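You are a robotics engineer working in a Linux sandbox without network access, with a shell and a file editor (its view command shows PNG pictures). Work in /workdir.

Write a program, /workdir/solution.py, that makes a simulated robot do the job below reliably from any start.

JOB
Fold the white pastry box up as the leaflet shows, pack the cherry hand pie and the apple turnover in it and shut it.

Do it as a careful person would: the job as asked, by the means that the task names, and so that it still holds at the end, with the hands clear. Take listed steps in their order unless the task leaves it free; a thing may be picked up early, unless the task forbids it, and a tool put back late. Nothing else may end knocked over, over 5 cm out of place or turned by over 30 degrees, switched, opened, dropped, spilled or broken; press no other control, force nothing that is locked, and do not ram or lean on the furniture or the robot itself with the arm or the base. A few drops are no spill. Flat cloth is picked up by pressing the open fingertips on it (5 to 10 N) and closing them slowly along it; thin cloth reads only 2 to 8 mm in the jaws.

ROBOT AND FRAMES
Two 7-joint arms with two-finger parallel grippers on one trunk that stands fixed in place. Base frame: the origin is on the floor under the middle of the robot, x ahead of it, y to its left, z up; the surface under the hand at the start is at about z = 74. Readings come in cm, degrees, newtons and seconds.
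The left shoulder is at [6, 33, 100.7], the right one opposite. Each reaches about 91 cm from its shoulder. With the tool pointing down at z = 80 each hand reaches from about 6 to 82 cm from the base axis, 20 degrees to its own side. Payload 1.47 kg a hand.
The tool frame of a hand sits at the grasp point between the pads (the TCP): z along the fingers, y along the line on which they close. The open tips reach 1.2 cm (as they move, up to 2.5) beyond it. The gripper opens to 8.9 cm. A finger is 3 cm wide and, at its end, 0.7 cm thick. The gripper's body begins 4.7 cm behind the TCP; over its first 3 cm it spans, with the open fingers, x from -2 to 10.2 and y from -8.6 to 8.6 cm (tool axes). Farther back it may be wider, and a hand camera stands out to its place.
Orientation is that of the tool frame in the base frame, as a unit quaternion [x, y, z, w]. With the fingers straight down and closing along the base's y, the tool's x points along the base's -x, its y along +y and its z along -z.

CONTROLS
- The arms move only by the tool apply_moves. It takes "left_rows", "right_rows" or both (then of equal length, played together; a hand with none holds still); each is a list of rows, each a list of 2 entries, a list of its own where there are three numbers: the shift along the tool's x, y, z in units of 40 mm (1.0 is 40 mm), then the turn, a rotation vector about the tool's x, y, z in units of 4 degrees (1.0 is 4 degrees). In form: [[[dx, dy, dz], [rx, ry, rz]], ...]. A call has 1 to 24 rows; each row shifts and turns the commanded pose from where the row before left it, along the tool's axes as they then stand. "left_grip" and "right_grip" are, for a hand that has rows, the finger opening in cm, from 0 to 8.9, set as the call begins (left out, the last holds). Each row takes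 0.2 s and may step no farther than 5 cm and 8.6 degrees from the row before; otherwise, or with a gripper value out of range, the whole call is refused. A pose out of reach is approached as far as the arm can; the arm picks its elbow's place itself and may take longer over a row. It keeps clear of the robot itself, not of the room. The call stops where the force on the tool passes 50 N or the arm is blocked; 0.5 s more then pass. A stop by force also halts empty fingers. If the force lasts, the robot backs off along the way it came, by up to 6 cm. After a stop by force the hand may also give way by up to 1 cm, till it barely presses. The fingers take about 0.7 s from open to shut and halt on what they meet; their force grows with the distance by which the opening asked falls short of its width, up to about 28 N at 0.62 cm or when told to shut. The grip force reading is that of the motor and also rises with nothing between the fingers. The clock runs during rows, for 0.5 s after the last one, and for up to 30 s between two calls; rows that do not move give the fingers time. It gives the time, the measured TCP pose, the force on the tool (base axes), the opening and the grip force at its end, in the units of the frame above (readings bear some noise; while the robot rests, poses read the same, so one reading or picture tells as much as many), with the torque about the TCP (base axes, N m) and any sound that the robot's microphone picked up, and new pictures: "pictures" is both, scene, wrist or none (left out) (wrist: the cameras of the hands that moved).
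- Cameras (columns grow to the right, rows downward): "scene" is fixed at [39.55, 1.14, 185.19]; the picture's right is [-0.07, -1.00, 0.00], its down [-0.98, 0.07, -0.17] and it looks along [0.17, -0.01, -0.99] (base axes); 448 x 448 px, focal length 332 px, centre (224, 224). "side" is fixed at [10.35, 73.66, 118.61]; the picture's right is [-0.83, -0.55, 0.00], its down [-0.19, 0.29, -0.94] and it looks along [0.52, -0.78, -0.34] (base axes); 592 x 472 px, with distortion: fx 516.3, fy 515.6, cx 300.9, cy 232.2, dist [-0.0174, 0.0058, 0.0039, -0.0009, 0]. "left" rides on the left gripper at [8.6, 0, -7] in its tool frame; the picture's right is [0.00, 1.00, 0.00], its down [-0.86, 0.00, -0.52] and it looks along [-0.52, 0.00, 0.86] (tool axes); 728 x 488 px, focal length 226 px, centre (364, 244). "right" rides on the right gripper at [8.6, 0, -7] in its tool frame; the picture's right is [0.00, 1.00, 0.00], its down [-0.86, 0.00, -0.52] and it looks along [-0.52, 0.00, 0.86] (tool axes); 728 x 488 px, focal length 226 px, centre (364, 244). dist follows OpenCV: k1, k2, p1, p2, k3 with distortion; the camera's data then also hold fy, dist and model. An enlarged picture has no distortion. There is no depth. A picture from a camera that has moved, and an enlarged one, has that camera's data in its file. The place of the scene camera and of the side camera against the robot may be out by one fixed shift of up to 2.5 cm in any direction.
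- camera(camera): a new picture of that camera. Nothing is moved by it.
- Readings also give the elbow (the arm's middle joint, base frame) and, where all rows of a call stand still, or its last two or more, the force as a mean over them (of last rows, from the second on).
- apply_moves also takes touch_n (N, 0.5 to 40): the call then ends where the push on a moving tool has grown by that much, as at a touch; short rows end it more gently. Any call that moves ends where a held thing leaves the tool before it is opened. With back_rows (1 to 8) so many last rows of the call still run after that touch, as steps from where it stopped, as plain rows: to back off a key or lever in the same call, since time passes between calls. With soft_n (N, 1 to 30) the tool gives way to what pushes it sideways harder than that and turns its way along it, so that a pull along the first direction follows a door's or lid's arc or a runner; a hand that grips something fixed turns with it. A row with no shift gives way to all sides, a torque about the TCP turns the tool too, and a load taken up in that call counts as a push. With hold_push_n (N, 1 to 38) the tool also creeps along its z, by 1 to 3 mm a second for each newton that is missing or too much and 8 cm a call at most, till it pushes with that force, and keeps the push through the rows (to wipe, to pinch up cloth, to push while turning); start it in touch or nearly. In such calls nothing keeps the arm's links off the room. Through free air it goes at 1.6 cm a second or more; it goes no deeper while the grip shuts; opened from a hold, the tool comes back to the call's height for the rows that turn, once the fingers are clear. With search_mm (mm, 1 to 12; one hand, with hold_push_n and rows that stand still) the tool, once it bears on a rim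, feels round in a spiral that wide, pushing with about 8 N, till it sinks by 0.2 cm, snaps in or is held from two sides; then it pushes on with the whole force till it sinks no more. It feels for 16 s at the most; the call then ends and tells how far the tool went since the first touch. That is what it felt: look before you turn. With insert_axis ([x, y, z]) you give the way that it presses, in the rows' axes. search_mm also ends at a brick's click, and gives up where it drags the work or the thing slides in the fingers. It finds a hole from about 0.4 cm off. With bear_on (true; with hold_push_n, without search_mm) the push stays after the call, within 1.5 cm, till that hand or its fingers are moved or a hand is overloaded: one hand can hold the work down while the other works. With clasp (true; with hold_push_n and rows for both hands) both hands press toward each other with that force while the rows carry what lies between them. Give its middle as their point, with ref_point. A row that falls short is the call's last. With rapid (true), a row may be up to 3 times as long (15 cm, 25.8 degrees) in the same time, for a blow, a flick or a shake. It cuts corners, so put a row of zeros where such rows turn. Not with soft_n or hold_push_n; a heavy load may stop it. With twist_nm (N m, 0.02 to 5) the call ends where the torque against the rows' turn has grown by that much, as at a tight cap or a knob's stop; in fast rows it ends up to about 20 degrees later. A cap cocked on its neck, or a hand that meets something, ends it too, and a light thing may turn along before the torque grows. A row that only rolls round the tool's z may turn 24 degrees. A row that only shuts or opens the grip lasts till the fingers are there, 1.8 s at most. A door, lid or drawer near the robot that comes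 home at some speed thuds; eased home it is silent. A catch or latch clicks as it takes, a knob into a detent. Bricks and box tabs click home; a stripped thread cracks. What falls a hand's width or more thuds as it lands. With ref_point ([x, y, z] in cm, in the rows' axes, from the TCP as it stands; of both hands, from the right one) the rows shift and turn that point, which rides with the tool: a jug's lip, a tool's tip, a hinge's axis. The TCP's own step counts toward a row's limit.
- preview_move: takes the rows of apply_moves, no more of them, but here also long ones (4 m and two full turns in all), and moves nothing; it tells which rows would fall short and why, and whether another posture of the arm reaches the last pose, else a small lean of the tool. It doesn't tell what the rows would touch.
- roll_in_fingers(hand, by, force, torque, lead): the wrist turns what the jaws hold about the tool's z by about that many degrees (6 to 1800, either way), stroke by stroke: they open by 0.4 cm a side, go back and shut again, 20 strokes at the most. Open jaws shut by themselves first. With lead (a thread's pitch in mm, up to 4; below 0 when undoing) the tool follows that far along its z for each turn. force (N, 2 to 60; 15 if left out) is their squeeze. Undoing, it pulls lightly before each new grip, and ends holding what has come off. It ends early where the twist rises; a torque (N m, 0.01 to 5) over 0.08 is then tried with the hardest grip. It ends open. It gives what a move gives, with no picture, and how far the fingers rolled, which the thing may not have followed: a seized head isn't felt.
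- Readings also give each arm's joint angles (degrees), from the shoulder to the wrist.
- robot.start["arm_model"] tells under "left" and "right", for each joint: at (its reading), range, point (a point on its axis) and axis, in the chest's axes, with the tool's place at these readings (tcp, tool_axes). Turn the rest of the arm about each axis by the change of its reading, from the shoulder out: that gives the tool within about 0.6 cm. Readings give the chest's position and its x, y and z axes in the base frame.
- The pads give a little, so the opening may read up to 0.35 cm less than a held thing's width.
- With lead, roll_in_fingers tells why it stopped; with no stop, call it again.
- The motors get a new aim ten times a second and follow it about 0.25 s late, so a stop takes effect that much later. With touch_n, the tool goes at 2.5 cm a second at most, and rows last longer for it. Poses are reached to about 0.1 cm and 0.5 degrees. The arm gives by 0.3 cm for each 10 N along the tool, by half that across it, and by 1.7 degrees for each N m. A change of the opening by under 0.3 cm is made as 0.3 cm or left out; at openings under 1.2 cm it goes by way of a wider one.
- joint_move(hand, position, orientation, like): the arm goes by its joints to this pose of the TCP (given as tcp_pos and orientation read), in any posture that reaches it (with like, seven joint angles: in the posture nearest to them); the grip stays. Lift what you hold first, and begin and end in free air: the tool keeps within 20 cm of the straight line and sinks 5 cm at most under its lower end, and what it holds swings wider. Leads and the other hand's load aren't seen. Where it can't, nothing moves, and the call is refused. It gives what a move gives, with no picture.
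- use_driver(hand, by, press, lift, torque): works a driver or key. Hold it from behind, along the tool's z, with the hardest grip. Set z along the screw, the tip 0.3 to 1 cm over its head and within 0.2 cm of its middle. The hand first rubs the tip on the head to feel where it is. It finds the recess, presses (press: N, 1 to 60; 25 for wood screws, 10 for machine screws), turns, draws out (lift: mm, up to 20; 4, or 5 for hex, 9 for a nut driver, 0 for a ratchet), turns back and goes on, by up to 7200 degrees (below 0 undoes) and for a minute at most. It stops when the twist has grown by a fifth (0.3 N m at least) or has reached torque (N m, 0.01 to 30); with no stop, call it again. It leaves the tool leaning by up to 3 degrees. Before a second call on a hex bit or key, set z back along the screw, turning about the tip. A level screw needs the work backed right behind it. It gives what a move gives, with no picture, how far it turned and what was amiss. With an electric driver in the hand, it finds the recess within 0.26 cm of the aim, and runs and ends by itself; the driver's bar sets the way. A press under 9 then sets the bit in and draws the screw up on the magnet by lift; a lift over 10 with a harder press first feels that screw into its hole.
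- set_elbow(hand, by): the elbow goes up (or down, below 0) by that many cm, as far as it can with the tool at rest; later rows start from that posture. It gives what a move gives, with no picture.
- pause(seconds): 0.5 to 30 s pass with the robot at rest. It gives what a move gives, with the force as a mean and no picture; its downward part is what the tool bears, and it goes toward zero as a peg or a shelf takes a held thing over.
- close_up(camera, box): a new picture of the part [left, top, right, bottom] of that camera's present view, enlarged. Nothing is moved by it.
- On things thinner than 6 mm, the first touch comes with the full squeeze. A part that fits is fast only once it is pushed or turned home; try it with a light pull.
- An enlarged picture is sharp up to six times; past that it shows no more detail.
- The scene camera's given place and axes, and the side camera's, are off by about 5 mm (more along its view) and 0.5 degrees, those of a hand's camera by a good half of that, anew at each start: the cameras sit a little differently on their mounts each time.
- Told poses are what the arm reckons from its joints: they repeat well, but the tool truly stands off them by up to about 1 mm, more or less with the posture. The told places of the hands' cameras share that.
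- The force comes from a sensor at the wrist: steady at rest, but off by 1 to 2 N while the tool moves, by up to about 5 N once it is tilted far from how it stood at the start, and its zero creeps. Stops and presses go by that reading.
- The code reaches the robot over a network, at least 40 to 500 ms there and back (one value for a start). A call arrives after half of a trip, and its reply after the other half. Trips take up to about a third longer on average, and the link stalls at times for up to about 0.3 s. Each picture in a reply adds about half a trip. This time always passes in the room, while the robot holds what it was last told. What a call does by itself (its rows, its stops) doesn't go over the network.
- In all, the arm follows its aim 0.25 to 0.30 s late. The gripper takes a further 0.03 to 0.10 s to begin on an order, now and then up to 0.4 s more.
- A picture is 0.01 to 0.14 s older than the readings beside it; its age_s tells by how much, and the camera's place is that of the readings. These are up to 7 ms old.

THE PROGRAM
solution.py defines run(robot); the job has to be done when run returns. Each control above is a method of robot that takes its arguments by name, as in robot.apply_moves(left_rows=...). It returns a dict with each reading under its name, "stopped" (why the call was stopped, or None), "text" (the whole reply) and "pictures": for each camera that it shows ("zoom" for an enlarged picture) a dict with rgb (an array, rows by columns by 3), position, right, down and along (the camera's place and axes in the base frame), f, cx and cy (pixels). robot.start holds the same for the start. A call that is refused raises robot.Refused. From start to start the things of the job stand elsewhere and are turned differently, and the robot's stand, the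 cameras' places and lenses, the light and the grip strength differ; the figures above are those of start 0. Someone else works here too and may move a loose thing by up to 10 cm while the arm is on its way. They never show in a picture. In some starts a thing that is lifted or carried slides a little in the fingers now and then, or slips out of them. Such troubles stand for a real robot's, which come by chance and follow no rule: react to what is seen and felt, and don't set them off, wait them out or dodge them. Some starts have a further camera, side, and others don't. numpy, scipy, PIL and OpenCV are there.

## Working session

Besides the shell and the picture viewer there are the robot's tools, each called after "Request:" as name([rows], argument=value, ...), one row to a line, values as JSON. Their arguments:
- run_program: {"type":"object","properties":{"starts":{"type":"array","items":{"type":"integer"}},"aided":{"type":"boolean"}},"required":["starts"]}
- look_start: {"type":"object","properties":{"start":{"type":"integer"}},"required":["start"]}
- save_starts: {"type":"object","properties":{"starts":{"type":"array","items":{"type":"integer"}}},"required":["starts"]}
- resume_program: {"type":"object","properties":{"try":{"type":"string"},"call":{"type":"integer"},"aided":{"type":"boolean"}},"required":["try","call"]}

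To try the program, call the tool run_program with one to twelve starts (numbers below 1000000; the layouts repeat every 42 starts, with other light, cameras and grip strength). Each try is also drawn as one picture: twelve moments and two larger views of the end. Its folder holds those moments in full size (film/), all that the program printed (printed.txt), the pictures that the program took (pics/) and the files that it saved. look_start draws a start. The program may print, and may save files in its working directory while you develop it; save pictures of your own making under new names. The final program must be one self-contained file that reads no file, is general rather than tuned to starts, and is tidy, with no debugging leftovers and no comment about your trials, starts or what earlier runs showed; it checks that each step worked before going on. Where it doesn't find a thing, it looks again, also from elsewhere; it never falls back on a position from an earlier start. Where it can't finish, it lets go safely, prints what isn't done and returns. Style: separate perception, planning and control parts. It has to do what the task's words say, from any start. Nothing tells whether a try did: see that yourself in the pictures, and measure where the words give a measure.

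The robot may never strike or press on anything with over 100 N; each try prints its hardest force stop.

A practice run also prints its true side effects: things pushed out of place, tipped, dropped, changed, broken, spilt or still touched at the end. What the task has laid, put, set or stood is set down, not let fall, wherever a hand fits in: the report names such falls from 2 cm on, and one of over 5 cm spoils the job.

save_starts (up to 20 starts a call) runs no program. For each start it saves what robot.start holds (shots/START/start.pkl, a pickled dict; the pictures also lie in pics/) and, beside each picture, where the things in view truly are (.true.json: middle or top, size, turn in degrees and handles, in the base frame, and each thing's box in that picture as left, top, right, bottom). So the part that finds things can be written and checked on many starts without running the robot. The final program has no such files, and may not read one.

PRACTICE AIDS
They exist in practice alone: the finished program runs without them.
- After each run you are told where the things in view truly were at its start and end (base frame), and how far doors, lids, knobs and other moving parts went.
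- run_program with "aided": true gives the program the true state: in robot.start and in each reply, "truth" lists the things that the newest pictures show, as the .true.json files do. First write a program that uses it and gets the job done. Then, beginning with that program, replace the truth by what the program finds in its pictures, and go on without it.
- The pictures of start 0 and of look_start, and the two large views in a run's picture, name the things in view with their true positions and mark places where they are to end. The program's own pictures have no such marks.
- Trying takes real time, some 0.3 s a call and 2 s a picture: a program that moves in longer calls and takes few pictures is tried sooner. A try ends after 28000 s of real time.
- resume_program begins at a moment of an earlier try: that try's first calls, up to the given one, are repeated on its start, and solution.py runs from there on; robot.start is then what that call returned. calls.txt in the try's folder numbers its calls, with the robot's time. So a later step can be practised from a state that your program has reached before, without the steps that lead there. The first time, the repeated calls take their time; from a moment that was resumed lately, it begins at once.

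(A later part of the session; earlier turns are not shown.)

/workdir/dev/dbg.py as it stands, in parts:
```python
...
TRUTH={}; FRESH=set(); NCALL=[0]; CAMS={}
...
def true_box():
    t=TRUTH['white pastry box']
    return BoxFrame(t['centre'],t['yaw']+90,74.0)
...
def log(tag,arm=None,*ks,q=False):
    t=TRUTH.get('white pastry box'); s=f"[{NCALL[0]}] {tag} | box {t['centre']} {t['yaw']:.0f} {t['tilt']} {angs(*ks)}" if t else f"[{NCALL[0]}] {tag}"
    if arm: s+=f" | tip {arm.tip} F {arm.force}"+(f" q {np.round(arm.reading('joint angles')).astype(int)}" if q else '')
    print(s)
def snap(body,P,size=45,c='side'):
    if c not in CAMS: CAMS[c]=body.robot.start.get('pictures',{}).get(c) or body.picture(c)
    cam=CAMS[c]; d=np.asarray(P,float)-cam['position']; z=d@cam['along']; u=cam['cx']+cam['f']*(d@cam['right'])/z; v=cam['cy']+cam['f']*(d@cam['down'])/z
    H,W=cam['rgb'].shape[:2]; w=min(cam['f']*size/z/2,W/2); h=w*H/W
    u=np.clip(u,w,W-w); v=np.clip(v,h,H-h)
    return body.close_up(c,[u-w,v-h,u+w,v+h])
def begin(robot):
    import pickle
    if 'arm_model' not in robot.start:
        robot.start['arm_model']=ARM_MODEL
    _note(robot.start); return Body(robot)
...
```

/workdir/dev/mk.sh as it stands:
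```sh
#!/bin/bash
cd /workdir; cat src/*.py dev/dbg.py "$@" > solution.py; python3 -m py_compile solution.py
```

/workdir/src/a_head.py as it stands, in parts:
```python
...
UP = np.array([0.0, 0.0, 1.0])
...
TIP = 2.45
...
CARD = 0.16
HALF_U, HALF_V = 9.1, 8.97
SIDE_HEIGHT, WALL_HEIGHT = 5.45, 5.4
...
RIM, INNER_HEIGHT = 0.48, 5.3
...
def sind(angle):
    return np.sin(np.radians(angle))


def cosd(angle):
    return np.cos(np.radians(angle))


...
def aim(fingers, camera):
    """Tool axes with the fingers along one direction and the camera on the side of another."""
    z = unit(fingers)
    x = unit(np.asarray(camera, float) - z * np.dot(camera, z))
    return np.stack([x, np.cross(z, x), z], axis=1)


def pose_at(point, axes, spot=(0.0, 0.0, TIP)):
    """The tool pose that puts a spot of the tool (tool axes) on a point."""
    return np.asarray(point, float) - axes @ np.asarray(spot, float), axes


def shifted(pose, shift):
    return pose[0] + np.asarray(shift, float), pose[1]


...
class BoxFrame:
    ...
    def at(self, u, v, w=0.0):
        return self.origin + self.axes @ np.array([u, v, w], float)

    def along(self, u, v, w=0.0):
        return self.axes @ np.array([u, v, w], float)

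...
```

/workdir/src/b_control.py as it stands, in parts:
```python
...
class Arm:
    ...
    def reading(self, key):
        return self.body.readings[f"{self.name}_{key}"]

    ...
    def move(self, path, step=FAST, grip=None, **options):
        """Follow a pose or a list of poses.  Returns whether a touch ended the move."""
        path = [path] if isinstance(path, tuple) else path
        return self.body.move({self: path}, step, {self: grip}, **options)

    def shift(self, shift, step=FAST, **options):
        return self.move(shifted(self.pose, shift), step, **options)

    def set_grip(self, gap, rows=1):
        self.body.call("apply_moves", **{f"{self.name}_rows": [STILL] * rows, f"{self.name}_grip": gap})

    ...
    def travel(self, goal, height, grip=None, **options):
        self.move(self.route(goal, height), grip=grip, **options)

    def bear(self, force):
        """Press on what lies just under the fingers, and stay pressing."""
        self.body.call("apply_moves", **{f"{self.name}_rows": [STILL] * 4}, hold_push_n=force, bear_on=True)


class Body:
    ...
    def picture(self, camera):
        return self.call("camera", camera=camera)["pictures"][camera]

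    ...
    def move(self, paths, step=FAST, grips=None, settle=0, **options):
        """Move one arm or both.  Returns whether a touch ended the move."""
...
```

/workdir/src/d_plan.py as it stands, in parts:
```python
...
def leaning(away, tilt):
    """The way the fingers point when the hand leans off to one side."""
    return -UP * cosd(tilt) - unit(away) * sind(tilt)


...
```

Request:
resume_program(try="012_start4", call=96, aided=true)

```text
start 4: the program crashed; ended at 316 s after 44 calls; force stops 1, the hardest at 56 N; side effects: pie box is still touched; pie box inner is still touched; picture: runs/013_start4/film.png
truly, at the start (base frame, cm): white pastry box middle [57.3, 5.6, 74.1], turned 1.0 degrees; cherry hand pie middle [65.4, 49.8, 75.0], turned 150.0 degrees; white pastry box inside top [57.3, 5.7, 74.2], turned 1.0 degrees; apple turnover middle [78.4, -24.9, 75.0], turned -129.0 degrees
truly, at the end (base frame, cm): white pastry box middle [51.2, -7.9, 74.1], turned -1.0 degrees; cherry hand pie middle [65.4, 49.8, 75.0], turned 150.0 degrees; white pastry box inside top [51.2, -7.8, 74.2], turned -1.0 degrees; apple turnover middle [78.4, -24.9, 75.0], turned -129.0 degrees; white pastry box wall top middle [51.1, -13.4, 78.2], turned to 104.8 degrees (shut 90.0, open 0.0); white pastry box front wall middle [51.1, -15.2, 76.3], turned to 127.4 degrees (shut 90.0, open 0.0); white pastry box inner wall middle [51.2, -11.3, 76.2], turned to -10.2 degrees (shut 90.0, open 0.0); white pastry box back wall middle [51.5, 3.7, 74.2], turned to 1.9 degrees (shut 90.0, open 0.0); white pastry box right back ear middle [59.2, 1.2, 77.8], turned to 79.5 degrees (shut 90.0, open 0.0); white pastry box left back ear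 middle [43.6, 1.6, 77.8], turned to 77.1 degrees (shut 90.0, open 0.0); white pastry box right front ear middle [61.0, -13.9, 76.7], turned to 170.8 degrees (shut 90.0, open 0.0); white pastry box left front ear middle [41.2, -13.6, 76.7], turned to 170.8 degrees (shut 90.0, open 0.0); white pastry box right side middle [61.5, -8.1, 76.5], turned to 63.2 degrees (shut 90.0, open 0.0); white pastry box left side middle [40.9, -7.7, 76.5], turned to 63.3 degrees (shut 90.0, open 0.0); white pastry box lid middle [51.7, 15.0, 74.2], turned to -2.4 degrees (shut 90.0, open 0.0); white pastry box right lid wing middle [62.6, 15.2, 74.3], turned to 1.3 degrees (shut 90.0, open 0.0)
truly, parts that move: white pastry box right side turns from 90 (shut) to 0 (open) degrees: 18.7 at the start, 18.7 to 152.6 on the way, 63.2 at the end; white pastry box left side turns from 90 (shut) to 0 (open) degrees: 1 at the start, 1 to 153.5 on the way, 63.3 at the end; white pastry box right front ear turns from 90 (shut) to 0 (open) degrees: 0.4 at the start, -36.5 to 171.1 on the way, 170.8 at the end; white pastry box left back ear turns from 90 (shut) to 0 (open) degrees: 0.6 at the start, -38.9 to 141.8 on the way, 77.1 at the end; white pastry box front wall turns from 90 (shut) to 0 (open) degrees: 0.1 at the start, 0 to 127.9 on the way, 127.4 at the end; white pastry box right back ear turns from 90 (shut) to 0 (open) degrees: 0 at the start, -36.4 to 146.6 on the way, 79.5 at the end; white pastry box left front ear turns from 90 (shut) to 0 (open) degrees: -0 at the start, -39 to 171.1 on the way, 170.8 at the end; white pastry box wall top turns from 90 (shut) to 0 (open) degrees: -0.1 at the start, -0.1 to 111.3 on the way, 104.8 at the end
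-2 | tip [ 50.88 -17.85  82.82] F [-0.3 -1.1  0.4]
[27] roll45 | box [51.1, -7.5, 74.1] -1 0 LS=73 RS=73 LFE=129 RFE=128 LBE=77 RBE=80 FW=102 WT=11 IW=10 BW=2 LID=-2 | tip [ 50.83 -14.97  81.78] F [ 0.  -1.1  1.6]
[29] roll90 | box [51.1, -7.5, 74.1] -1 0 LS=67 RS=67 LFE=155 RFE=154 LBE=77 RBE=80 FW=121 WT=12 IW=8 BW=2 LID=-2 | tip [ 50.97 -13.79  79.49] F [ 0.3 -0.6  4. ]
[31] rel | box [51.1, -7.5, 74.1] -1 0 LS=70 RS=69 LFE=88 RFE=88 LBE=77 RBE=80 FW=65 WT=3 BW=2 LID=-2 | tip [ 50.64 -24.43  83.32] F [ 0.2 -0.5 -0.1]
[33] jaws | box [51.2, -7.6, 74.1] -1 0 LS=70 RS=69 LFE=88 RFE=88 LBE=77 RBE=80 FW=65 WT=3 BW=2 LID=-2 | tip [ 50.62 -26.68  80.56] F [0.5 0.2 0.5] q [  0  10  -2 131  36  46 -29]
[35] push | box [51.2, -7.6, 74.1] -1 0 LS=71 RS=70 LFE=138 RFE=137 LBE=77 RBE=80 FW=109 WT=7 IW=5 BW=2 LID=-2 | tip [ 50.93 -15.86  80.6 ] F [ 0.  -1.   0.3]
[37] down | box [51.2, -7.6, 74.1] -1 0 LS=67 RS=67 LFE=155 RFE=154 LBE=77 RBE=80 FW=121 WT=24 IW=10 BW=2 LID=-2 | tip [ 50.92 -14.58  78.37] F [0.7 0.7 4.5]
[39] gap4.4 | box [51.2, -7.6, 74.1] -1 0 LS=63 RS=63 LFE=161 RFE=161 LBE=77 RBE=80 FW=128 WT=52 IW=10 BW=2 LID=-2 | tip [ 50.98 -14.24  77.46] F [1.5 3.6 6.8]
4.49 3.2
[41] gap3.6 | box [51.2, -7.6, 74.1] -1 0 LS=62 RS=62 LFE=171 RFE=171 LBE=77 RBE=80 FW=128 WT=97 BW=2 LID=-2 | tip [ 50.97 -14.34  77.2 ] F [-2.6  6.6 18.6]
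3.81 6.5
[43] gap2.6 | box [51.2, -7.7, 74.1] -1 0 LS=62 RS=62 LFE=171 RFE=171 LBE=77 RBE=80 FW=128 WT=111 IW=-17 BW=2 LID=-2 | tip [ 51.01 -14.08  77.43] F [-9.5 15.5 40.9]
2.92 10.5
Traceback (most recent call last):
  File "solution.py", line 397, in run
    F.move([jaw_pose(B,-9.15,w,g,tilt,-1)],0.5,grip=g,settle=2); snap(b,V,40); log(f'gap{g}',F); print(F.gap,F.reading('grasp_force'))
    ~~~~~~^^^^^^^^^^^^^^^^^^^^^^^^^^^^^^^^^^^^^^^^^^^^^^^^^^^^^
  File "solution.py", line 192, in move
    return self.body.move({self: path}, step, {self: grip}, **options)
           ~~~~~~~~~~~~~~^^^^^^^^^^^^^^^^^^^^^^^^^^^^^^^^^^^^^^^^^^^^^
  File "solution.py", line 281, in move
    raise Trouble(f"a move was stopped ({stopped})")
<run_path>.Trouble: a move was stopped (stopped in row 3 (right hand): the force on the tool passed its limit at 56 N (the readings are from after the stop); the commanded pose is now the measured one)
```

```bash
cd /workdir && head -12 runs/013_start4/printed.txt; cat > dev/z.py <<'EOF'
import sys,glob
from PIL import Image, ImageDraw
# usage: z.py run cols width first:last [kind]
run=sys.argv[1]; cols=int(sys.argv[2]); W=int(sys.argv[3]); kind=sys.argv[5] if len(sys.argv)>5 else 'zoom'
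d=glob.glob(f'/workdir/runs/{run}*')[0]
fs=sorted(glob.glob(d+f'/pics/*{kind}.png'))
sel=[]
for a in sys.argv[4].split(','):
    if ':' in a: lo,hi=a.split(':'); sel+=fs[int(lo) if lo else None:int(hi) if hi else None]
    else: sel.append(fs[int(a)])
ims=[]
for f in sel:
    im=Image.open(f).convert('RGB'); im=im.resize((W,int(W*im.height/im.width)),Image.LANCZOS); ImageDraw.Draw(im).text((3,3),f.split('/')[-1][:-4],fill=(0,255,0)); ims.append(im)
rows=[ims[i:i+cols] for i in range(0,len(ims),cols)]
H=[max(i.height for i in r) for r in rows]
out=Image.new('RGB',(W*cols,sum(H))); y=0
for r,h in zip(rows,H):
    for j,i in enumerate(r): out.paste(i,(j*W,y))
    y+=h
out.save('/workdir/pics/m.png'); print(len(fs),out.size)
EOF
python3 dev/z.py 013 3 500 -13:-4
```

```text
[4] hold | box [50.7, -6.9, 74.1] -1 0 LS=78 RS=77 LFE=80 RFE=79 LBE=77 RBE=80 LID=-2 | tip [ 50.45 -19.88  74.19] F [-5.5 -4.  15.2] q [ 10  18   2 132  29  29 -12]
[8] pinch | box [50.7, -6.9, 74.1] -1 0 LS=78 RS=77 LFE=80 RFE=79 LBE=77 RBE=80 LID=-2 | tip [41.22 -4.64 75.96] F [-1.3  0.8 -0.6] q [ 12  22  37 140  33  -4  96]
0.2
[11] T | box [50.8, -8.9, 79.7] -1 39 LS=78 RS=77 LFE=79 RFE=78 LBE=77 RBE=80 FW=39 LID=-2 | tip [41.23 -8.24 82.46] F [-1.6  4.5  1. ] q [ 71  28 -17 102 -12  58 146]
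[17] after T | box [50.7, -7.1, 74.1] -1 0 LS=78 RS=77 LFE=79 RFE=78 LBE=77 RBE=80 FW=13 BW=2 LID=-2 | tip [39.68 -4.59 82.79] F [ 0.3 -0.3 -0.9]
[20] hold | box [51.0, -7.4, 74.1] -1 0 LS=78 RS=77 LFE=79 RFE=78 LBE=77 RBE=80 FW=13 BW=2 LID=-2 | tip [51.03 -4.27 74.58] F [-4.8  5.7 19.8]
[21] F at | box [51.0, -7.4, 74.1] -1 0 LS=78 RS=77 LFE=79 RFE=78 LBE=77 RBE=80 FW=13 BW=2 LID=-2 | tip [ 50.71 -29.87  74.52] F [-1.1  0.1  5.2] q [  2  18  -6 131  38  38  56]
[23] FW50 | box [51.1, -7.5, 74.1] -1 0 LS=78 RS=77 LFE=79 RFE=78 LBE=77 RBE=80 FW=44 WT=7 IW=6 BW=2 LID=-2 | tip [ 50.59 -24.23  79.99] F [ 0.1 -0.8 -0.4]
[25] FW90 | box [51.1, -7.5, 74.1] -1 0 LS=78 RS=77 LFE=89 RFE=88 LBE=77 RBE=80 FW=86 WT=6 IW=6 BW=2 LID=-2 | tip [ 50.88 -17.85  82.82] F [-0.3 -1.1  0.4]
[27] roll45 | box [51.1, -7.5, 74.1] -1 0 LS=73 RS=73 LFE=129 RFE=128 LBE=77 RBE=80 FW=102 WT=11 IW=10 BW=2 LID=-2 | tip [ 50.83 -14.97  81.78] F [ 0.  -1.1  1.6]
[29] roll90 | box [51.1, -7.5, 74.1] -1 0 LS=67 RS=67 LFE=155 RFE=154 LBE=77 RBE=80 FW=121 WT=12 IW=8 BW=2 LID=-2 | tip [ 50.97 -13.79  79.49] F [ 0.3 -0.6  4. ]
[31] rel | box [51.1, -7.5, 74.1] -1 0 LS=70 RS=69 LFE=88 RFE=88 LBE=77 RBE=80 FW=65 WT=3 BW=2 LID=-2 | tip [ 50.64 -24.43  83.32] F [ 0.2 -0.5 -0.1]
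14 (1500, 1206)
```

View /workdir/pics/m.png

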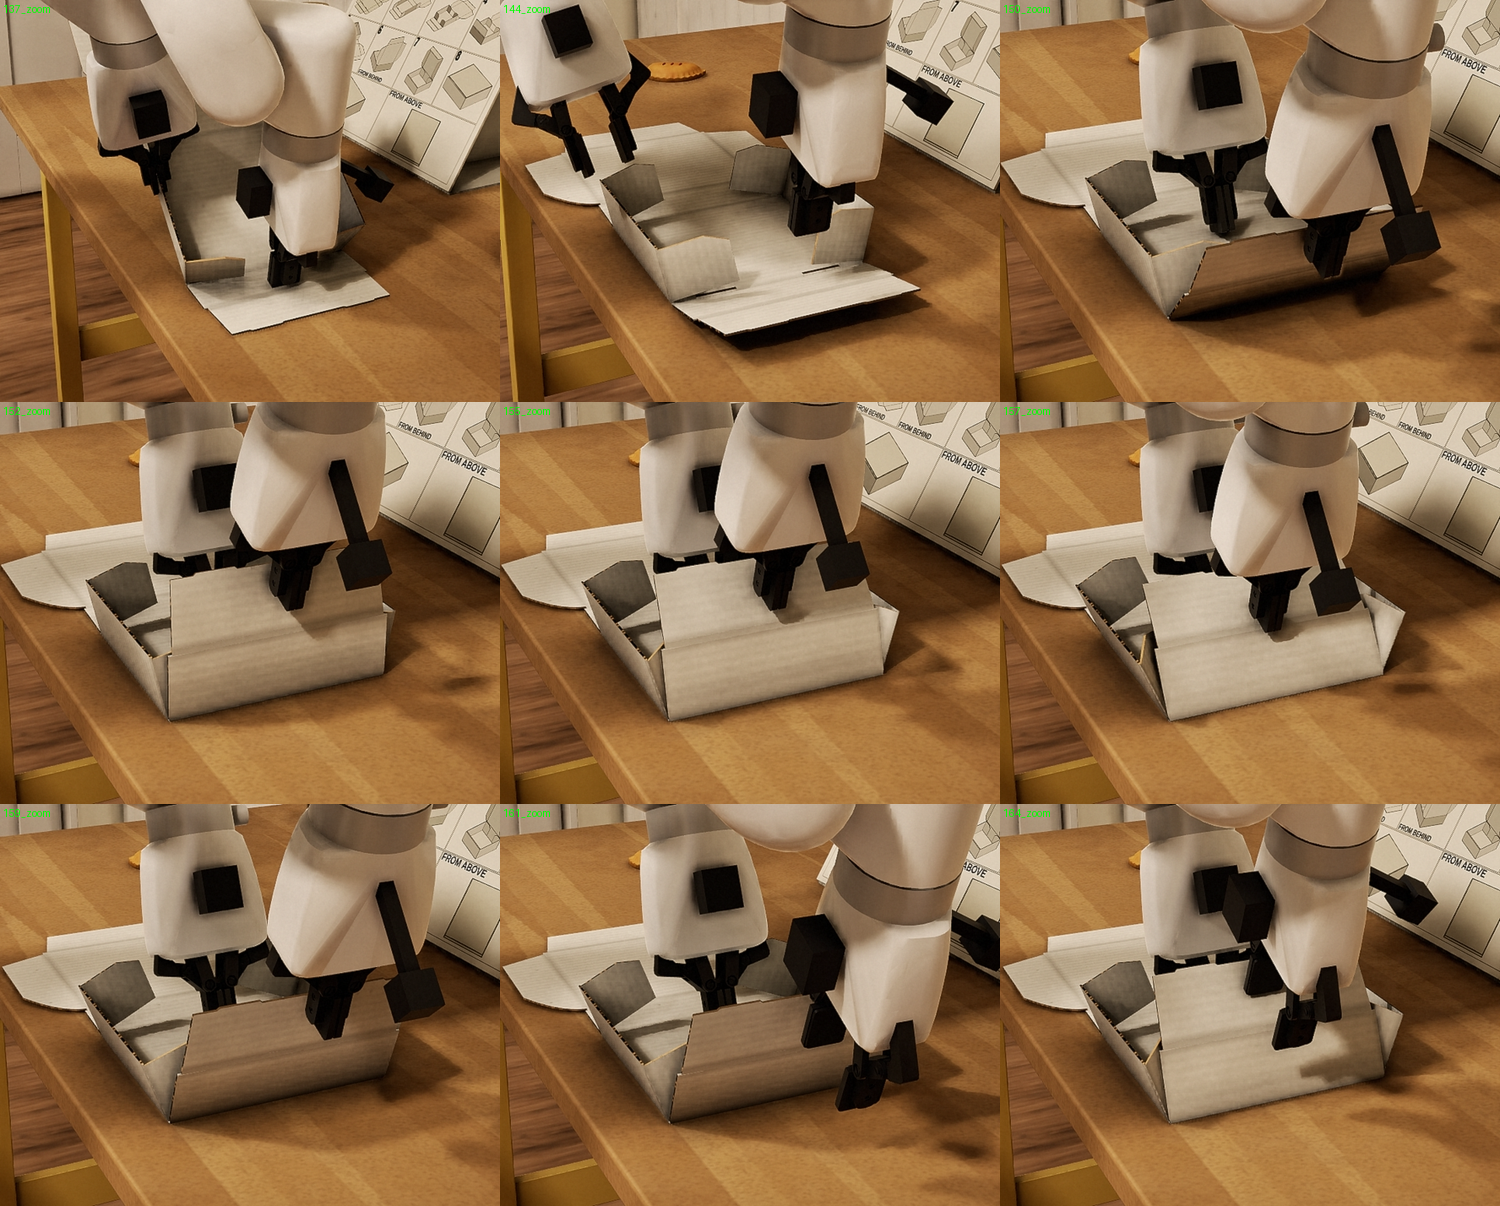

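```bash
cd /workdir && cat > dev/e10.py <<'EOF'
def hold(arm,P,axes,N=15,h=88):
    arm.travel(pose_at(P+0.6*UP,axes),h,grip=0); arm.bear(N)
def jaw_pose(B,v,w,gap,tilt,finger,u=0):
    axes=aim(leaning(-B.v,tilt),B.u); s=np.sign(axes[:,1]@B.v)*finger
    return pose_at(B.at(u,v,w),axes,(0,s*gap/2,TIP))
def wall_point(fw,rho,r):
    d=lambda a: np.array([-cosd(a),sind(a)])
    return np.array([-HALF_V,CARD/2])+WALL_HEIGHT*d(fw)+RIM*d(fw+rho/2)+r*d(fw+rho)
def run(robot):
    b=begin(robot); b.picture('scene'); B=true_box(); F,L=b.right,b.left
    V=B.at(0,-8,5)
    F.shift(B.along(0,-9,2),2); snap(b,V,40); log('rel',F)
    L.shift(3*UP); hold(L,B.at(0,5),aim(leaning(B.v,25),B.v),20,80); b.picture('scene'); B=true_box(); log('hold',L,q=True)
    def grip(fw,rho,r=5.6): return (B.at(0,*wall_point(fw,rho,r)),aim(leaning(-B.v,90-fw-rho),B.u))
    F.travel(grip(48,0,11),88,grip=4.5); F.move(grip(48,0),1.5); F.set_grip(0); snap(b,V,40); log('pinch',F,q=True); print(F.gap)
    F.move([grip(48-23*k,95*k) for k in np.linspace(0,1,14)],1.0,settle=10); snap(b,V,40); log('turned',F,q=True)
    F.move([grip(25+15*k,95-50*k) for k in np.linspace(0,1,6)],1.0); F.set_grip(4); F.move(grip(40,45,10),2); snap(b,V,40); log('let go',F,q=True)
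    g=5.0
    F.travel(jaw_pose(B,-17,7.2,g,25,1),86,grip=g); log('jaws',F,q=True)
    for fw,rho in ((55,60),(70,75),(82,90),(85,105)):
        F.move([jaw_pose(B,*wall_point(fw,rho,3.8)+[-0.3*cosd(fw+rho-90),0.2],g,25,1)],0.7,settle=2); snap(b,V,30); log(f'push {fw} {rho}',F)
    for g,tilt,w in ((4.4,15,2.4),(3.6,8,2.2),(2.6,0,2.0),(1.6,0,1.5)):
        t=F.move([jaw_pose(B,-9.2,w,g,tilt,-1)],0.5,grip=g,settle=2,touch_n=20); snap(b,V,30); log(f'gap{g} {t}',F); print(F.gap,F.reading('grasp_force'))
        if t: return
    F.move([jaw_pose(B,-9.15,1.2,0.7,0,-1)],0.5,grip=0,settle=4); snap(b,V,30); log('pinch',F); print(F.gap,F.reading('grasp_force'))
    F.set_grip(3); F.shift(8*UP); snap(b,V,30); log('end',F)
EOF
dev/mk.sh dev/e10.py; sed -n 119,123p runs/013_start4/calls.txt
```

```text
119 278.2 s close_up
120 281.6 s apply_moves
121 282.1 s close_up
122 285.2 s apply_moves
123 285.7 s close_up
```

Request:
resume_program(try="013_start4", call=121, aided=true)

```text
start 4: the program ran to its end; ended at 332 s after 29 calls; force stops 0; side effects: pie box is still touched; pie box front is still touched; pie box inner is still touched; picture: runs/014_start4/film.png
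truly, at the start (base frame, cm): white pastry box middle [57.3, 5.6, 74.1], turned 1.0 degrees; cherry hand pie middle [65.4, 49.8, 75.0], turned 150.0 degrees; white pastry box inside top [57.3, 5.7, 74.2], turned 1.0 degrees; apple turnover middle [78.4, -24.9, 75.0], turned -129.0 degrees
truly, at the end (base frame, cm): white pastry box middle [51.5, -8.2, 74.1], turned -1.0 degrees; cherry hand pie middle [65.4, 49.8, 75.0], turned 150.0 degrees; white pastry box inside top [51.5, -8.0, 74.2], turned -1.0 degrees; apple turnover middle [78.4, -24.9, 75.0], turned -129.0 degrees; white pastry box wall top middle [51.3, -16.9, 79.7], turned to 9.3 degrees (shut 90.0, open 0.0); white pastry box inner wall middle [51.4, -14.2, 79.9], turned to 81.3 degrees (shut 90.0, open 0.0); white pastry box front wall middle [51.3, -17.0, 76.8], turned to 92.0 degrees (shut 90.0, open 0.0); white pastry box back wall middle [51.8, 3.5, 74.2], turned to 2.0 degrees (shut 90.0, open 0.0); white pastry box right back ear middle [58.4, 0.9, 77.1], turned to 79.5 degrees (shut 90.0, open 0.0); white pastry box left back ear middle [45.0, 1.3, 77.1], turned to 77.1 degrees (shut 90.0, open 0.0); white pastry box left front ear middle [44.7, -16.1, 77.1], turned to 102.3 degrees (shut 90.0, open 0.0); white pastry box right front ear middle [58.0, -16.4, 77.1], turned to 102.6 degrees (shut 90.0, open 0.0); white pastry box right side middle [61.0, -8.4, 76.8], turned to 82.1 degrees (shut 90.0, open 0.0); white pastry box left side middle [42.0, -8.0, 76.8], turned to 82.1 degrees (shut 90.0, open 0.0); white pastry box lid middle [52.0, 14.8, 74.2], turned to -2.5 degrees (shut 90.0, open 0.0); white pastry box right lid wing middle [62.9, 15.0, 74.3], turned to 1.3 degrees (shut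 90.0, open 0.0)
truly, parts that move: white pastry box right front ear turns from 90 (shut) to 0 (open) degrees: 79.3 at the start, 78.3 to 102.6 on the way, 102.6 at the end; white pastry box left back ear turns from 90 (shut) to 0 (open) degrees: 77.3 at the start, 77.1 to 77.3 on the way, 77.1 at the end; white pastry box right back ear turns from 90 (shut) to 0 (open) degrees: 79.6 at the start, 79.5 to 79.6 on the way, 79.5 at the end; white pastry box front wall turns from 90 (shut) to 0 (open) degrees: 0 at the start, 0 to 92.4 on the way, 92 at the end; white pastry box wall top turns from 90 (shut) to 0 (open) degrees: -0.1 at the start, -0.1 to 12.6 on the way, 9.3 at the end; white pastry box right side turns from 90 (shut) to 0 (open) degrees: 77.2 at the start, 77.2 to 82.1 on the way, 82.1 at the end; white pastry box left side turns from 90 (shut) to 0 (open) degrees: 77.9 at the start, 77.2 to 82.1 on the way, 82.1 at the end; white pastry box inner wall turns from 90 (shut) to 0 (open) degrees: 0 at the start, -0.5 to 81.3 on the way, 81.3 at the end
[4] rel | box [51.1, -7.5, 74.1] -1 0 LS=78 RS=77 LFE=80 RFE=79 LBE=77 RBE=80 FW=44 BW=2 LID=-2 | tip [ 50.7  -26.9   84.82] F [ 0.  -0.4  0.1]
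[8] hold | box [51.4, -7.9, 74.1] -1 0 LS=78 RS=77 LFE=80 RFE=79 LBE=77 RBE=80 FW=43 BW=2 LID=-2 | tip [51.49 -2.86 74.7 ] F [-4.3  6.4 19.3] q [ 15  32  20 116  29  24  94]
[12] pinch | box [51.4, -8.0, 74.1] -1 0 LS=78 RS=77 LFE=80 RFE=79 LBE=77 RBE=80 FW=49 BW=2 LID=-2 | tip [ 51.14 -22.93  80.76] F [-1.7 -1.2  0.8] q [ -3  16  -3 128  55  56 -45]
0.2
[14] turned | box [51.5, -8.1, 74.1] -1 0 LS=78 RS=77 LFE=80 RFE=79 LBE=77 RBE=80 FW=29 WT=12 IW=80 BW=2 LID=-2 | tip [ 51.23 -20.5   79.74] F [-2.5 -4.1  4.4] q [ 35  24  -8 114 -27  61  46]
[18] let go | box [51.5, -8.1, 74.1] -1 0 LS=78 RS=77 LFE=80 RFE=79 LBE=77 RBE=80 FW=44 IW=40 BW=2 LID=-2 | tip [ 51.17 -21.65  85.1 ] F [0.  0.  0.2] q [ 15   5  -3 127   8  47   8]
[19] jaws | box [51.5, -8.1, 74.1] -1 0 LS=78 RS=77 LFE=80 RFE=79 LBE=77 RBE=80 FW=44 IW=40 BW=2 LID=-2 | tip [ 51.04 -27.17  80.14] F [ 0.  -0.1  0.2] q [  3  12  -7 130  38  46 -31]
[21] push 55 60 | box [51.5, -8.1, 74.1] -1 0 LS=78 RS=77 LFE=83 RFE=83 LBE=77 RBE=80 FW=65 WT=2 IW=47 BW=2 LID=-2 | tip [ 51.14 -20.86  81.56] F [-0.2 -0.6  0.5]
[23] push 70 75 | box [51.5, -8.2, 74.1] -1 0 LS=78 RS=77 LFE=87 RFE=87 LBE=77 RBE=80 FW=79 WT=4 IW=58 BW=2 LID=-2 | tip [ 51.2  -17.92  80.97] F [ 0.5 -0.8  0.6]
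[25] push 82 90 | box [51.5, -8.2, 74.1] -1 0 LS=79 RS=79 LFE=99 RFE=100 LBE=77 RBE=80 FW=91 WT=6 IW=70 BW=2 LID=-2 | tip [ 51.29 -15.85  79.55] F [0.6 0.  2.7]
[27] push 85 105 | box [51.5, -8.2, 74.1] -1 0 LS=80 RS=80 LFE=102 RFE=103 LBE=77 RBE=80 FW=92 WT=8 IW=76 BW=2 LID=-2 | tip [ 51.3  -15.38  78.98] F [-4.8 -1.4 15.6]
[29] gap4.4 True | box [51.5, -8.2, 74.1] -1 0 LS=82 RS=82 LFE=102 RFE=103 LBE=77 RBE=80 FW=92 WT=9 IW=81 BW=2 LID=-2 | tip [ 51.33 -15.05  78.95] F [-0.7 -4.1  4.6]
4.32 3.2
```

```bash
cd /workdir && python3 dev/z.py 014 3 560 -8,-7,-6,-4,-2,-1
```

```text
10 (1680, 900)
```

View /workdir/pics/m.png

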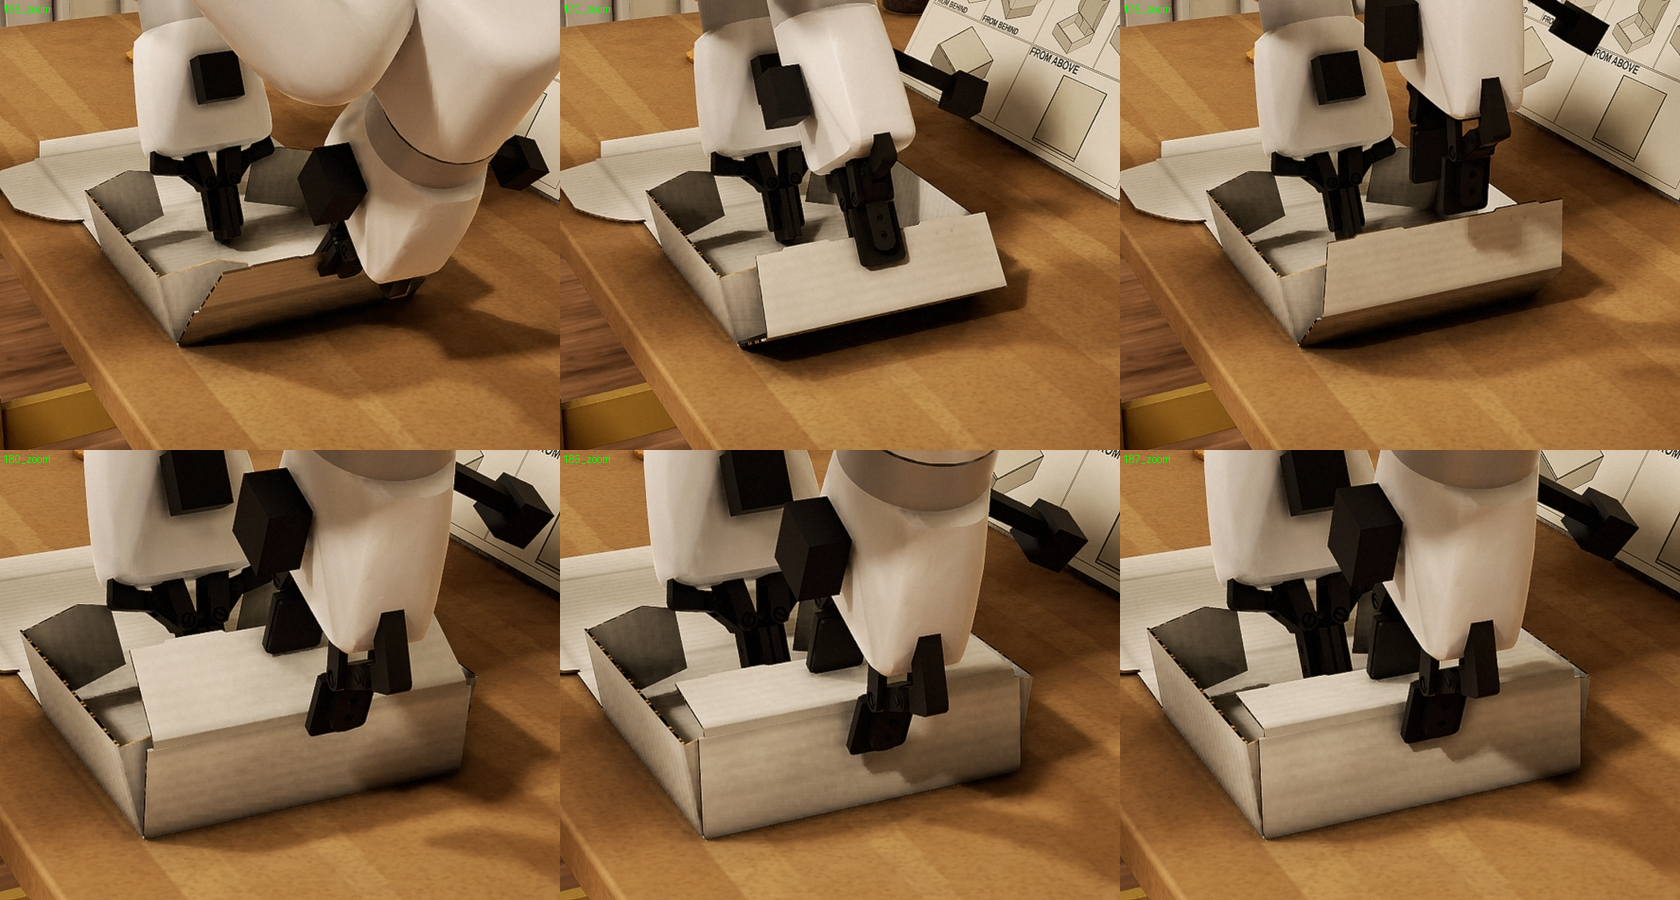

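```bash
cd /workdir && cat > dev/e11.py <<'EOF'
def jaw_pose(B,v,w,gap,tilt,finger,u=0):
    axes=aim(leaning(-B.v,tilt),B.u); s=np.sign(axes[:,1]@B.v)*finger
    return pose_at(B.at(u,v,w),axes,(0,s*gap/2,TIP))
def run(robot):
    b=begin(robot); b.picture('scene'); B=true_box(); F,L=b.right,b.left
    V=B.at(-3,-8,4); K=('LS','LFE','RFE','FW','WT','IW')
    g=5.0
    F.travel(jaw_pose(B,-17,7.2,g,25,1),86,grip=g); log('jaws',F,q=True)
    for v,w,tilt in ((-9,7.6,25),(-6.6,7.0,25),(-5.8,6.0,25),(-5.5,5.0,22),(-5.2,4.0,15),(-5.0,3.0,10),(-5.0,2.3,5)):
        F.move([jaw_pose(B,v,w,g,tilt,1)],0.7,settle=2); snap(b,V,26); log(f'push {v} {w}',F,*K)
    for g,v,w in ((4.0,-9.7,2.0),(3.0,-9.5,1.8),(2.0,-9.4,1.6),(1.3,-9.3,1.3)):
        F.move([jaw_pose(B,v,w,g,0,-1)],0.5,grip=g,settle=2); snap(b,V,26); log(f'gap{g}',F,*K); print(F.gap,F.reading('grasp_force'))
    F.move([jaw_pose(B,-9.15,1.2,0.7,0,-1)],0.5,grip=0,settle=4); snap(b,V,26); log('pinch',F,*K); print(F.gap,F.reading('grasp_force'))
    F.set_grip(3); F.shift(8*UP); snap(b,V,26); log('end',F)
EOF
dev/mk.sh dev/e11.py
```

```text
(no output)
```

Request:
resume_program(try="014_start4", call=139, aided=true)

```text
start 4: the program ran to its end; ended at 355 s after 30 calls; force stops 0; side effects: pie box is still touched; picture: runs/015_start4/film.png
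truly, at the start (base frame, cm): white pastry box middle [57.3, 5.6, 74.1], turned 1.0 degrees; cherry hand pie middle [65.4, 49.8, 75.0], turned 150.0 degrees; white pastry box inside top [57.3, 5.7, 74.2], turned 1.0 degrees; apple turnover middle [78.4, -24.9, 75.0], turned -129.0 degrees
truly, at the end (base frame, cm): white pastry box middle [51.6, -8.3, 74.1], turned -1.0 degrees; cherry hand pie middle [65.4, 49.8, 75.0], turned 150.0 degrees; white pastry box inside top [51.6, -8.2, 74.2], turned -1.0 degrees; apple turnover middle [78.4, -24.9, 75.0], turned -129.0 degrees; white pastry box inner wall middle [51.4, -18.3, 80.0], turned to 76.3 degrees (shut 90.0, open 0.0); white pastry box back wall middle [51.8, 3.4, 74.2], turned to 2.0 degrees (shut 90.0, open 0.0); white pastry box right back ear middle [58.1, 0.8, 76.9], turned to 79.5 degrees (shut 90.0, open 0.0); white pastry box left back ear middle [45.4, 1.2, 76.9], turned to 77.1 degrees (shut 90.0, open 0.0); white pastry box wall top middle [51.3, -20.7, 78.6], turned to 25.2 degrees (shut 90.0, open 0.0); white pastry box front wall middle [51.3, -19.0, 76.2], turned to 51.7 degrees (shut 90.0, open 0.0); white pastry box right front ear middle [57.7, -17.4, 76.9], turned to 85.8 degrees (shut 90.0, open 0.0); white pastry box left front ear middle [45.1, -17.1, 76.9], turned to 86.5 degrees (shut 90.0, open 0.0); white pastry box right side middle [60.8, -8.5, 76.8], turned to 87.2 degrees (shut 90.0, open 0.0); white pastry box left side middle [42.4, -8.1, 76.8], turned to 88.1 degrees (shut 90.0, open 0.0); white pastry box lid middle [52.0, 14.6, 74.2], turned to -2.5 degrees (shut 90.0, open 0.0); white pastry box right lid wing middle [62.9, 14.8, 74.3], turned to 1.3 degrees (shut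 90.0, open 0.0)
truly, parts that move: white pastry box inner wall turns from 90 (shut) to 0 (open) degrees: 5.7 at the start, -0.5 to 128.5 on the way, 76.3 at the end; white pastry box wall top turns from 90 (shut) to 0 (open) degrees: 6.3 at the start, -0.1 to 53.3 on the way, 25.2 at the end; white pastry box back wall turns from 90 (shut) to 0 (open) degrees: 2 at the start, 1.9 to 2 on the way, 2 at the end; white pastry box front wall turns from 90 (shut) to 0 (open) degrees: 85.9 at the start, 29.1 to 91.8 on the way, 51.7 at the end; white pastry box right back ear turns from 90 (shut) to 0 (open) degrees: 79.5 at the start, 79.5 to 79.5 on the way, 79.5 at the end; white pastry box left back ear turns from 90 (shut) to 0 (open) degrees: 77.1 at the start, 77.1 to 77.1 on the way, 77.1 at the end; white pastry box right side turns from 90 (shut) to 0 (open) degrees: 77.2 at the start, 77.2 to 88.1 on the way, 87.2 at the end; white pastry box left side turns from 90 (shut) to 0 (open) degrees: 77.5 at the start, 77.5 to 88.1 on the way, 88.1 at the end
[2] jaws | box [51.5, -8.1, 74.1] -1 0 LS=78 RS=77 LFE=80 RFE=79 LBE=77 RBE=80 FW=44 IW=40 BW=2 LID=-2 | tip [ 51.23 -27.41  80.09] F [-0.1 -0.4  0.1] q [  3  12  -7 129  38  47 -31]
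[5] push -9 7.6 | box [51.5, -8.1, 74.1] -1 0 LS=78 LFE=86 RFE=86 FW=75 WT=4 IW=54 | tip [ 51.22 -19.4   80.57] F [ 0.2 -0.7  0.5]
[7] push -6.6 7.0 | box [51.5, -8.2, 74.1] -1 0 LS=78 LFE=95 RFE=96 FW=90 WT=5 IW=60 | tip [ 51.33 -16.9   79.95] F [-0.5 -0.7  0.9]
[9] push -5.8 6.0 | box [51.5, -8.2, 74.1] -1 0 LS=80 LFE=98 RFE=98 FW=92 WT=7 IW=71 | tip [ 51.45 -16.17  79.28] F [-2.8 -1.5  7.6]
[11] push -5.5 5.0 | box [51.5, -8.2, 74.1] -1 0 LS=84 LFE=98 RFE=98 FW=91 WT=8 IW=90 | tip [ 51.45 -15.71  78.35] F [-2.8  0.9 11.2]
[13] push -5.2 4.0 | box [51.5, -8.2, 74.1] -1 0 LS=86 LFE=90 RFE=90 FW=89 WT=8 IW=116 | tip [ 51.22 -15.9   76.67] F [1.  2.3 0.9]
[15] push -5.0 3.0 | box [51.5, -8.2, 74.1] -1 0 LS=86 LFE=90 RFE=90 FW=89 WT=8 IW=117 | tip [ 51.42 -15.64  76.62] F [ 0.8 -0.1  0.9]
[17] push -5.0 2.3 | box [51.5, -8.2, 74.1] -1 0 LS=86 LFE=90 RFE=90 FW=90 WT=9 IW=123 | tip [ 51.37 -15.59  76.05] F [-0.8  1.3  0.5]
[19] gap4.0 | box [51.5, -8.2, 74.1] -1 0 LS=86 LFE=90 RFE=90 FW=90 WT=14 IW=125 | tip [ 51.37 -15.68  76.07] F [-0.1  3.   0.9]
4.01 1.4
[21] gap3.0 | box [51.5, -8.3, 74.1] -1 0 LS=87 LFE=90 RFE=90 FW=90 WT=22 IW=128 | tip [ 51.35 -16.04  75.8 ] F [ 1.1  3.7 -0.2]
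3.09 2.0
[23] gap2.0 | box [51.5, -8.3, 74.1] -1 0 LS=88 LFE=90 RFE=90 FW=90 WT=35 IW=128 | tip [ 51.3  -16.5   75.52] F [ 0.1  3.5 -0.4]
1.9 1.5
[25] gap1.3 | box [51.5, -8.3, 74.1] -1 0 LS=88 LFE=90 RFE=90 FW=90 WT=44 IW=127 | tip [ 51.33 -16.84  75.34] F [-1.5  2.6  1. ]
1.36 1.1
[27] pinch | box [51.6, -8.3, 74.1] -1 0 LS=88 LFE=90 RFE=90 FW=90 WT=53 IW=126 | tip [ 51.37 -17.04  75.28] F [-2.3 -0.8  2.8]
0.65 27.7
[30] end | box [51.6, -8.3, 74.1] -1 0 LS=88 RS=87 LFE=86 RFE=86 LBE=77 RBE=80 FW=52 WT=25 IW=76 BW=2 LID=-2 | tip [ 51.35 -17.01  83.18] F [-0.1 -0.1  0.1]
```

```bash
cd /workdir && python3 dev/z.py 015 3 560 -10,-9,-7,-4,-2,-1
```

```text
14 (1680, 900)
```

View /workdir/pics/m.png

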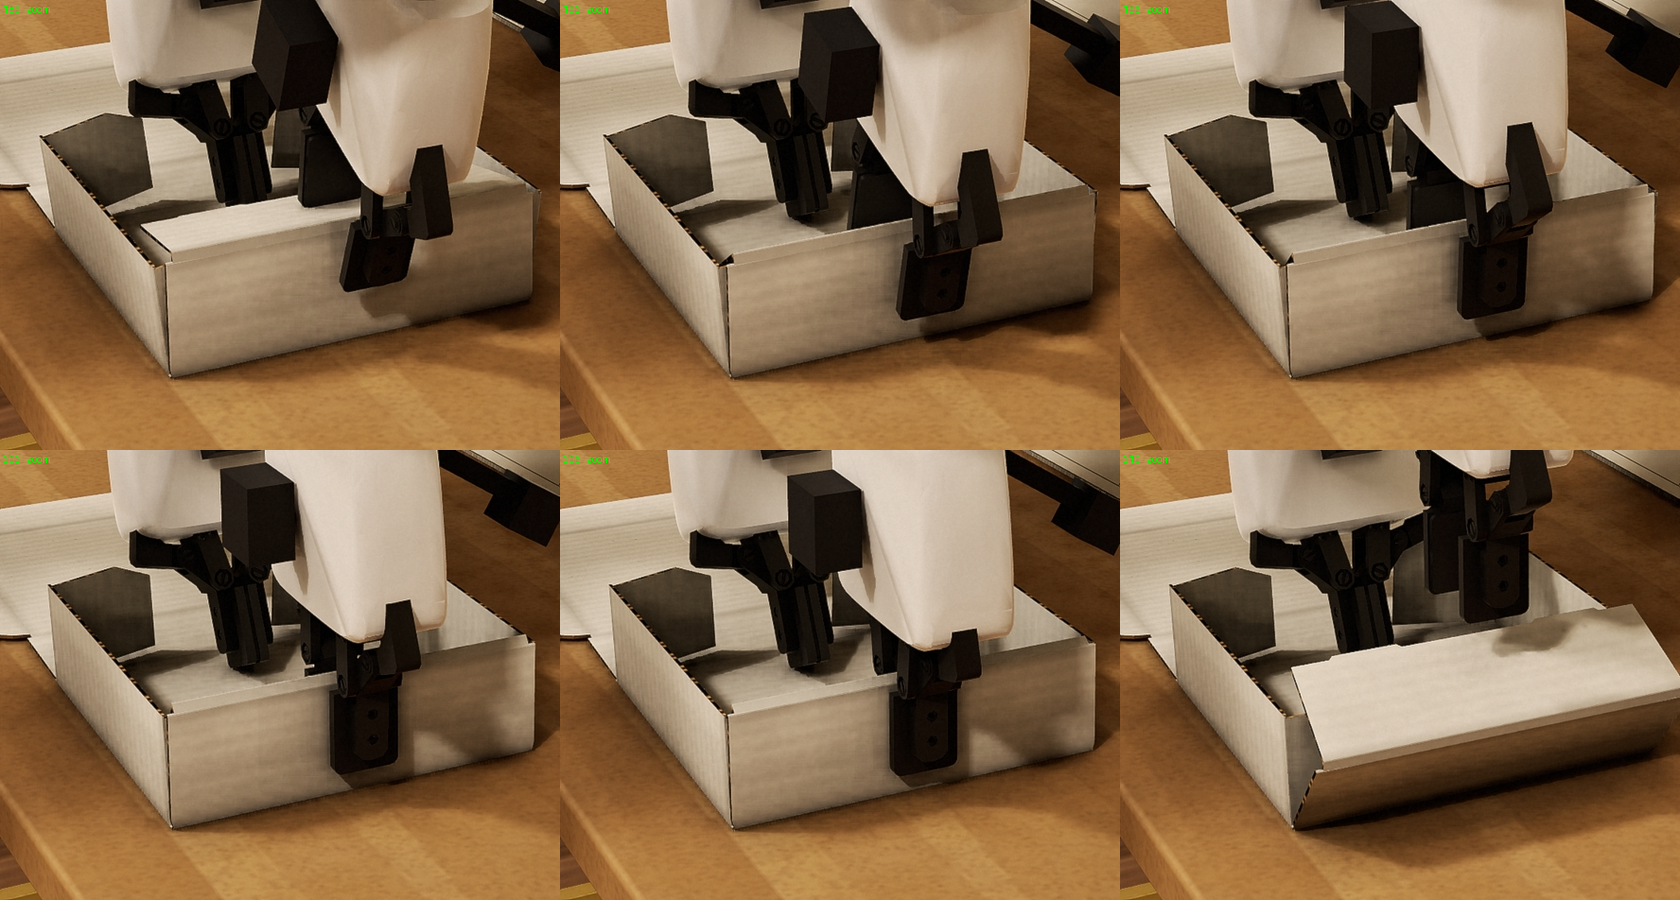

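```bash
cd /workdir && cat > dev/e12.py <<'EOF'
def run(robot):
    b=begin(robot); b.picture('scene'); B=true_box(); F,L=b.right,b.left
    V=B.at(-3,-8,4); K=('LS','LFE','RFE','FW','WT','IW')
    for i in range(4):
        F.move([shifted(F.pose,-0.3*UP)],0.15,settle=2); snap(b,V,26); log('down',F,*K); print(F.gap,F.reading('grasp_force'))
    print(b.readings['text'][:1500])
    F.set_grip(3); snap(b,V,26); log('open',F,*K)
    F.shift(8*UP); snap(b,V,26); log('end',F)
    for k,t in TRUTH.items(): print(t)
EOF
dev/mk.sh dev/e12.py
```

```text
(no output)
```

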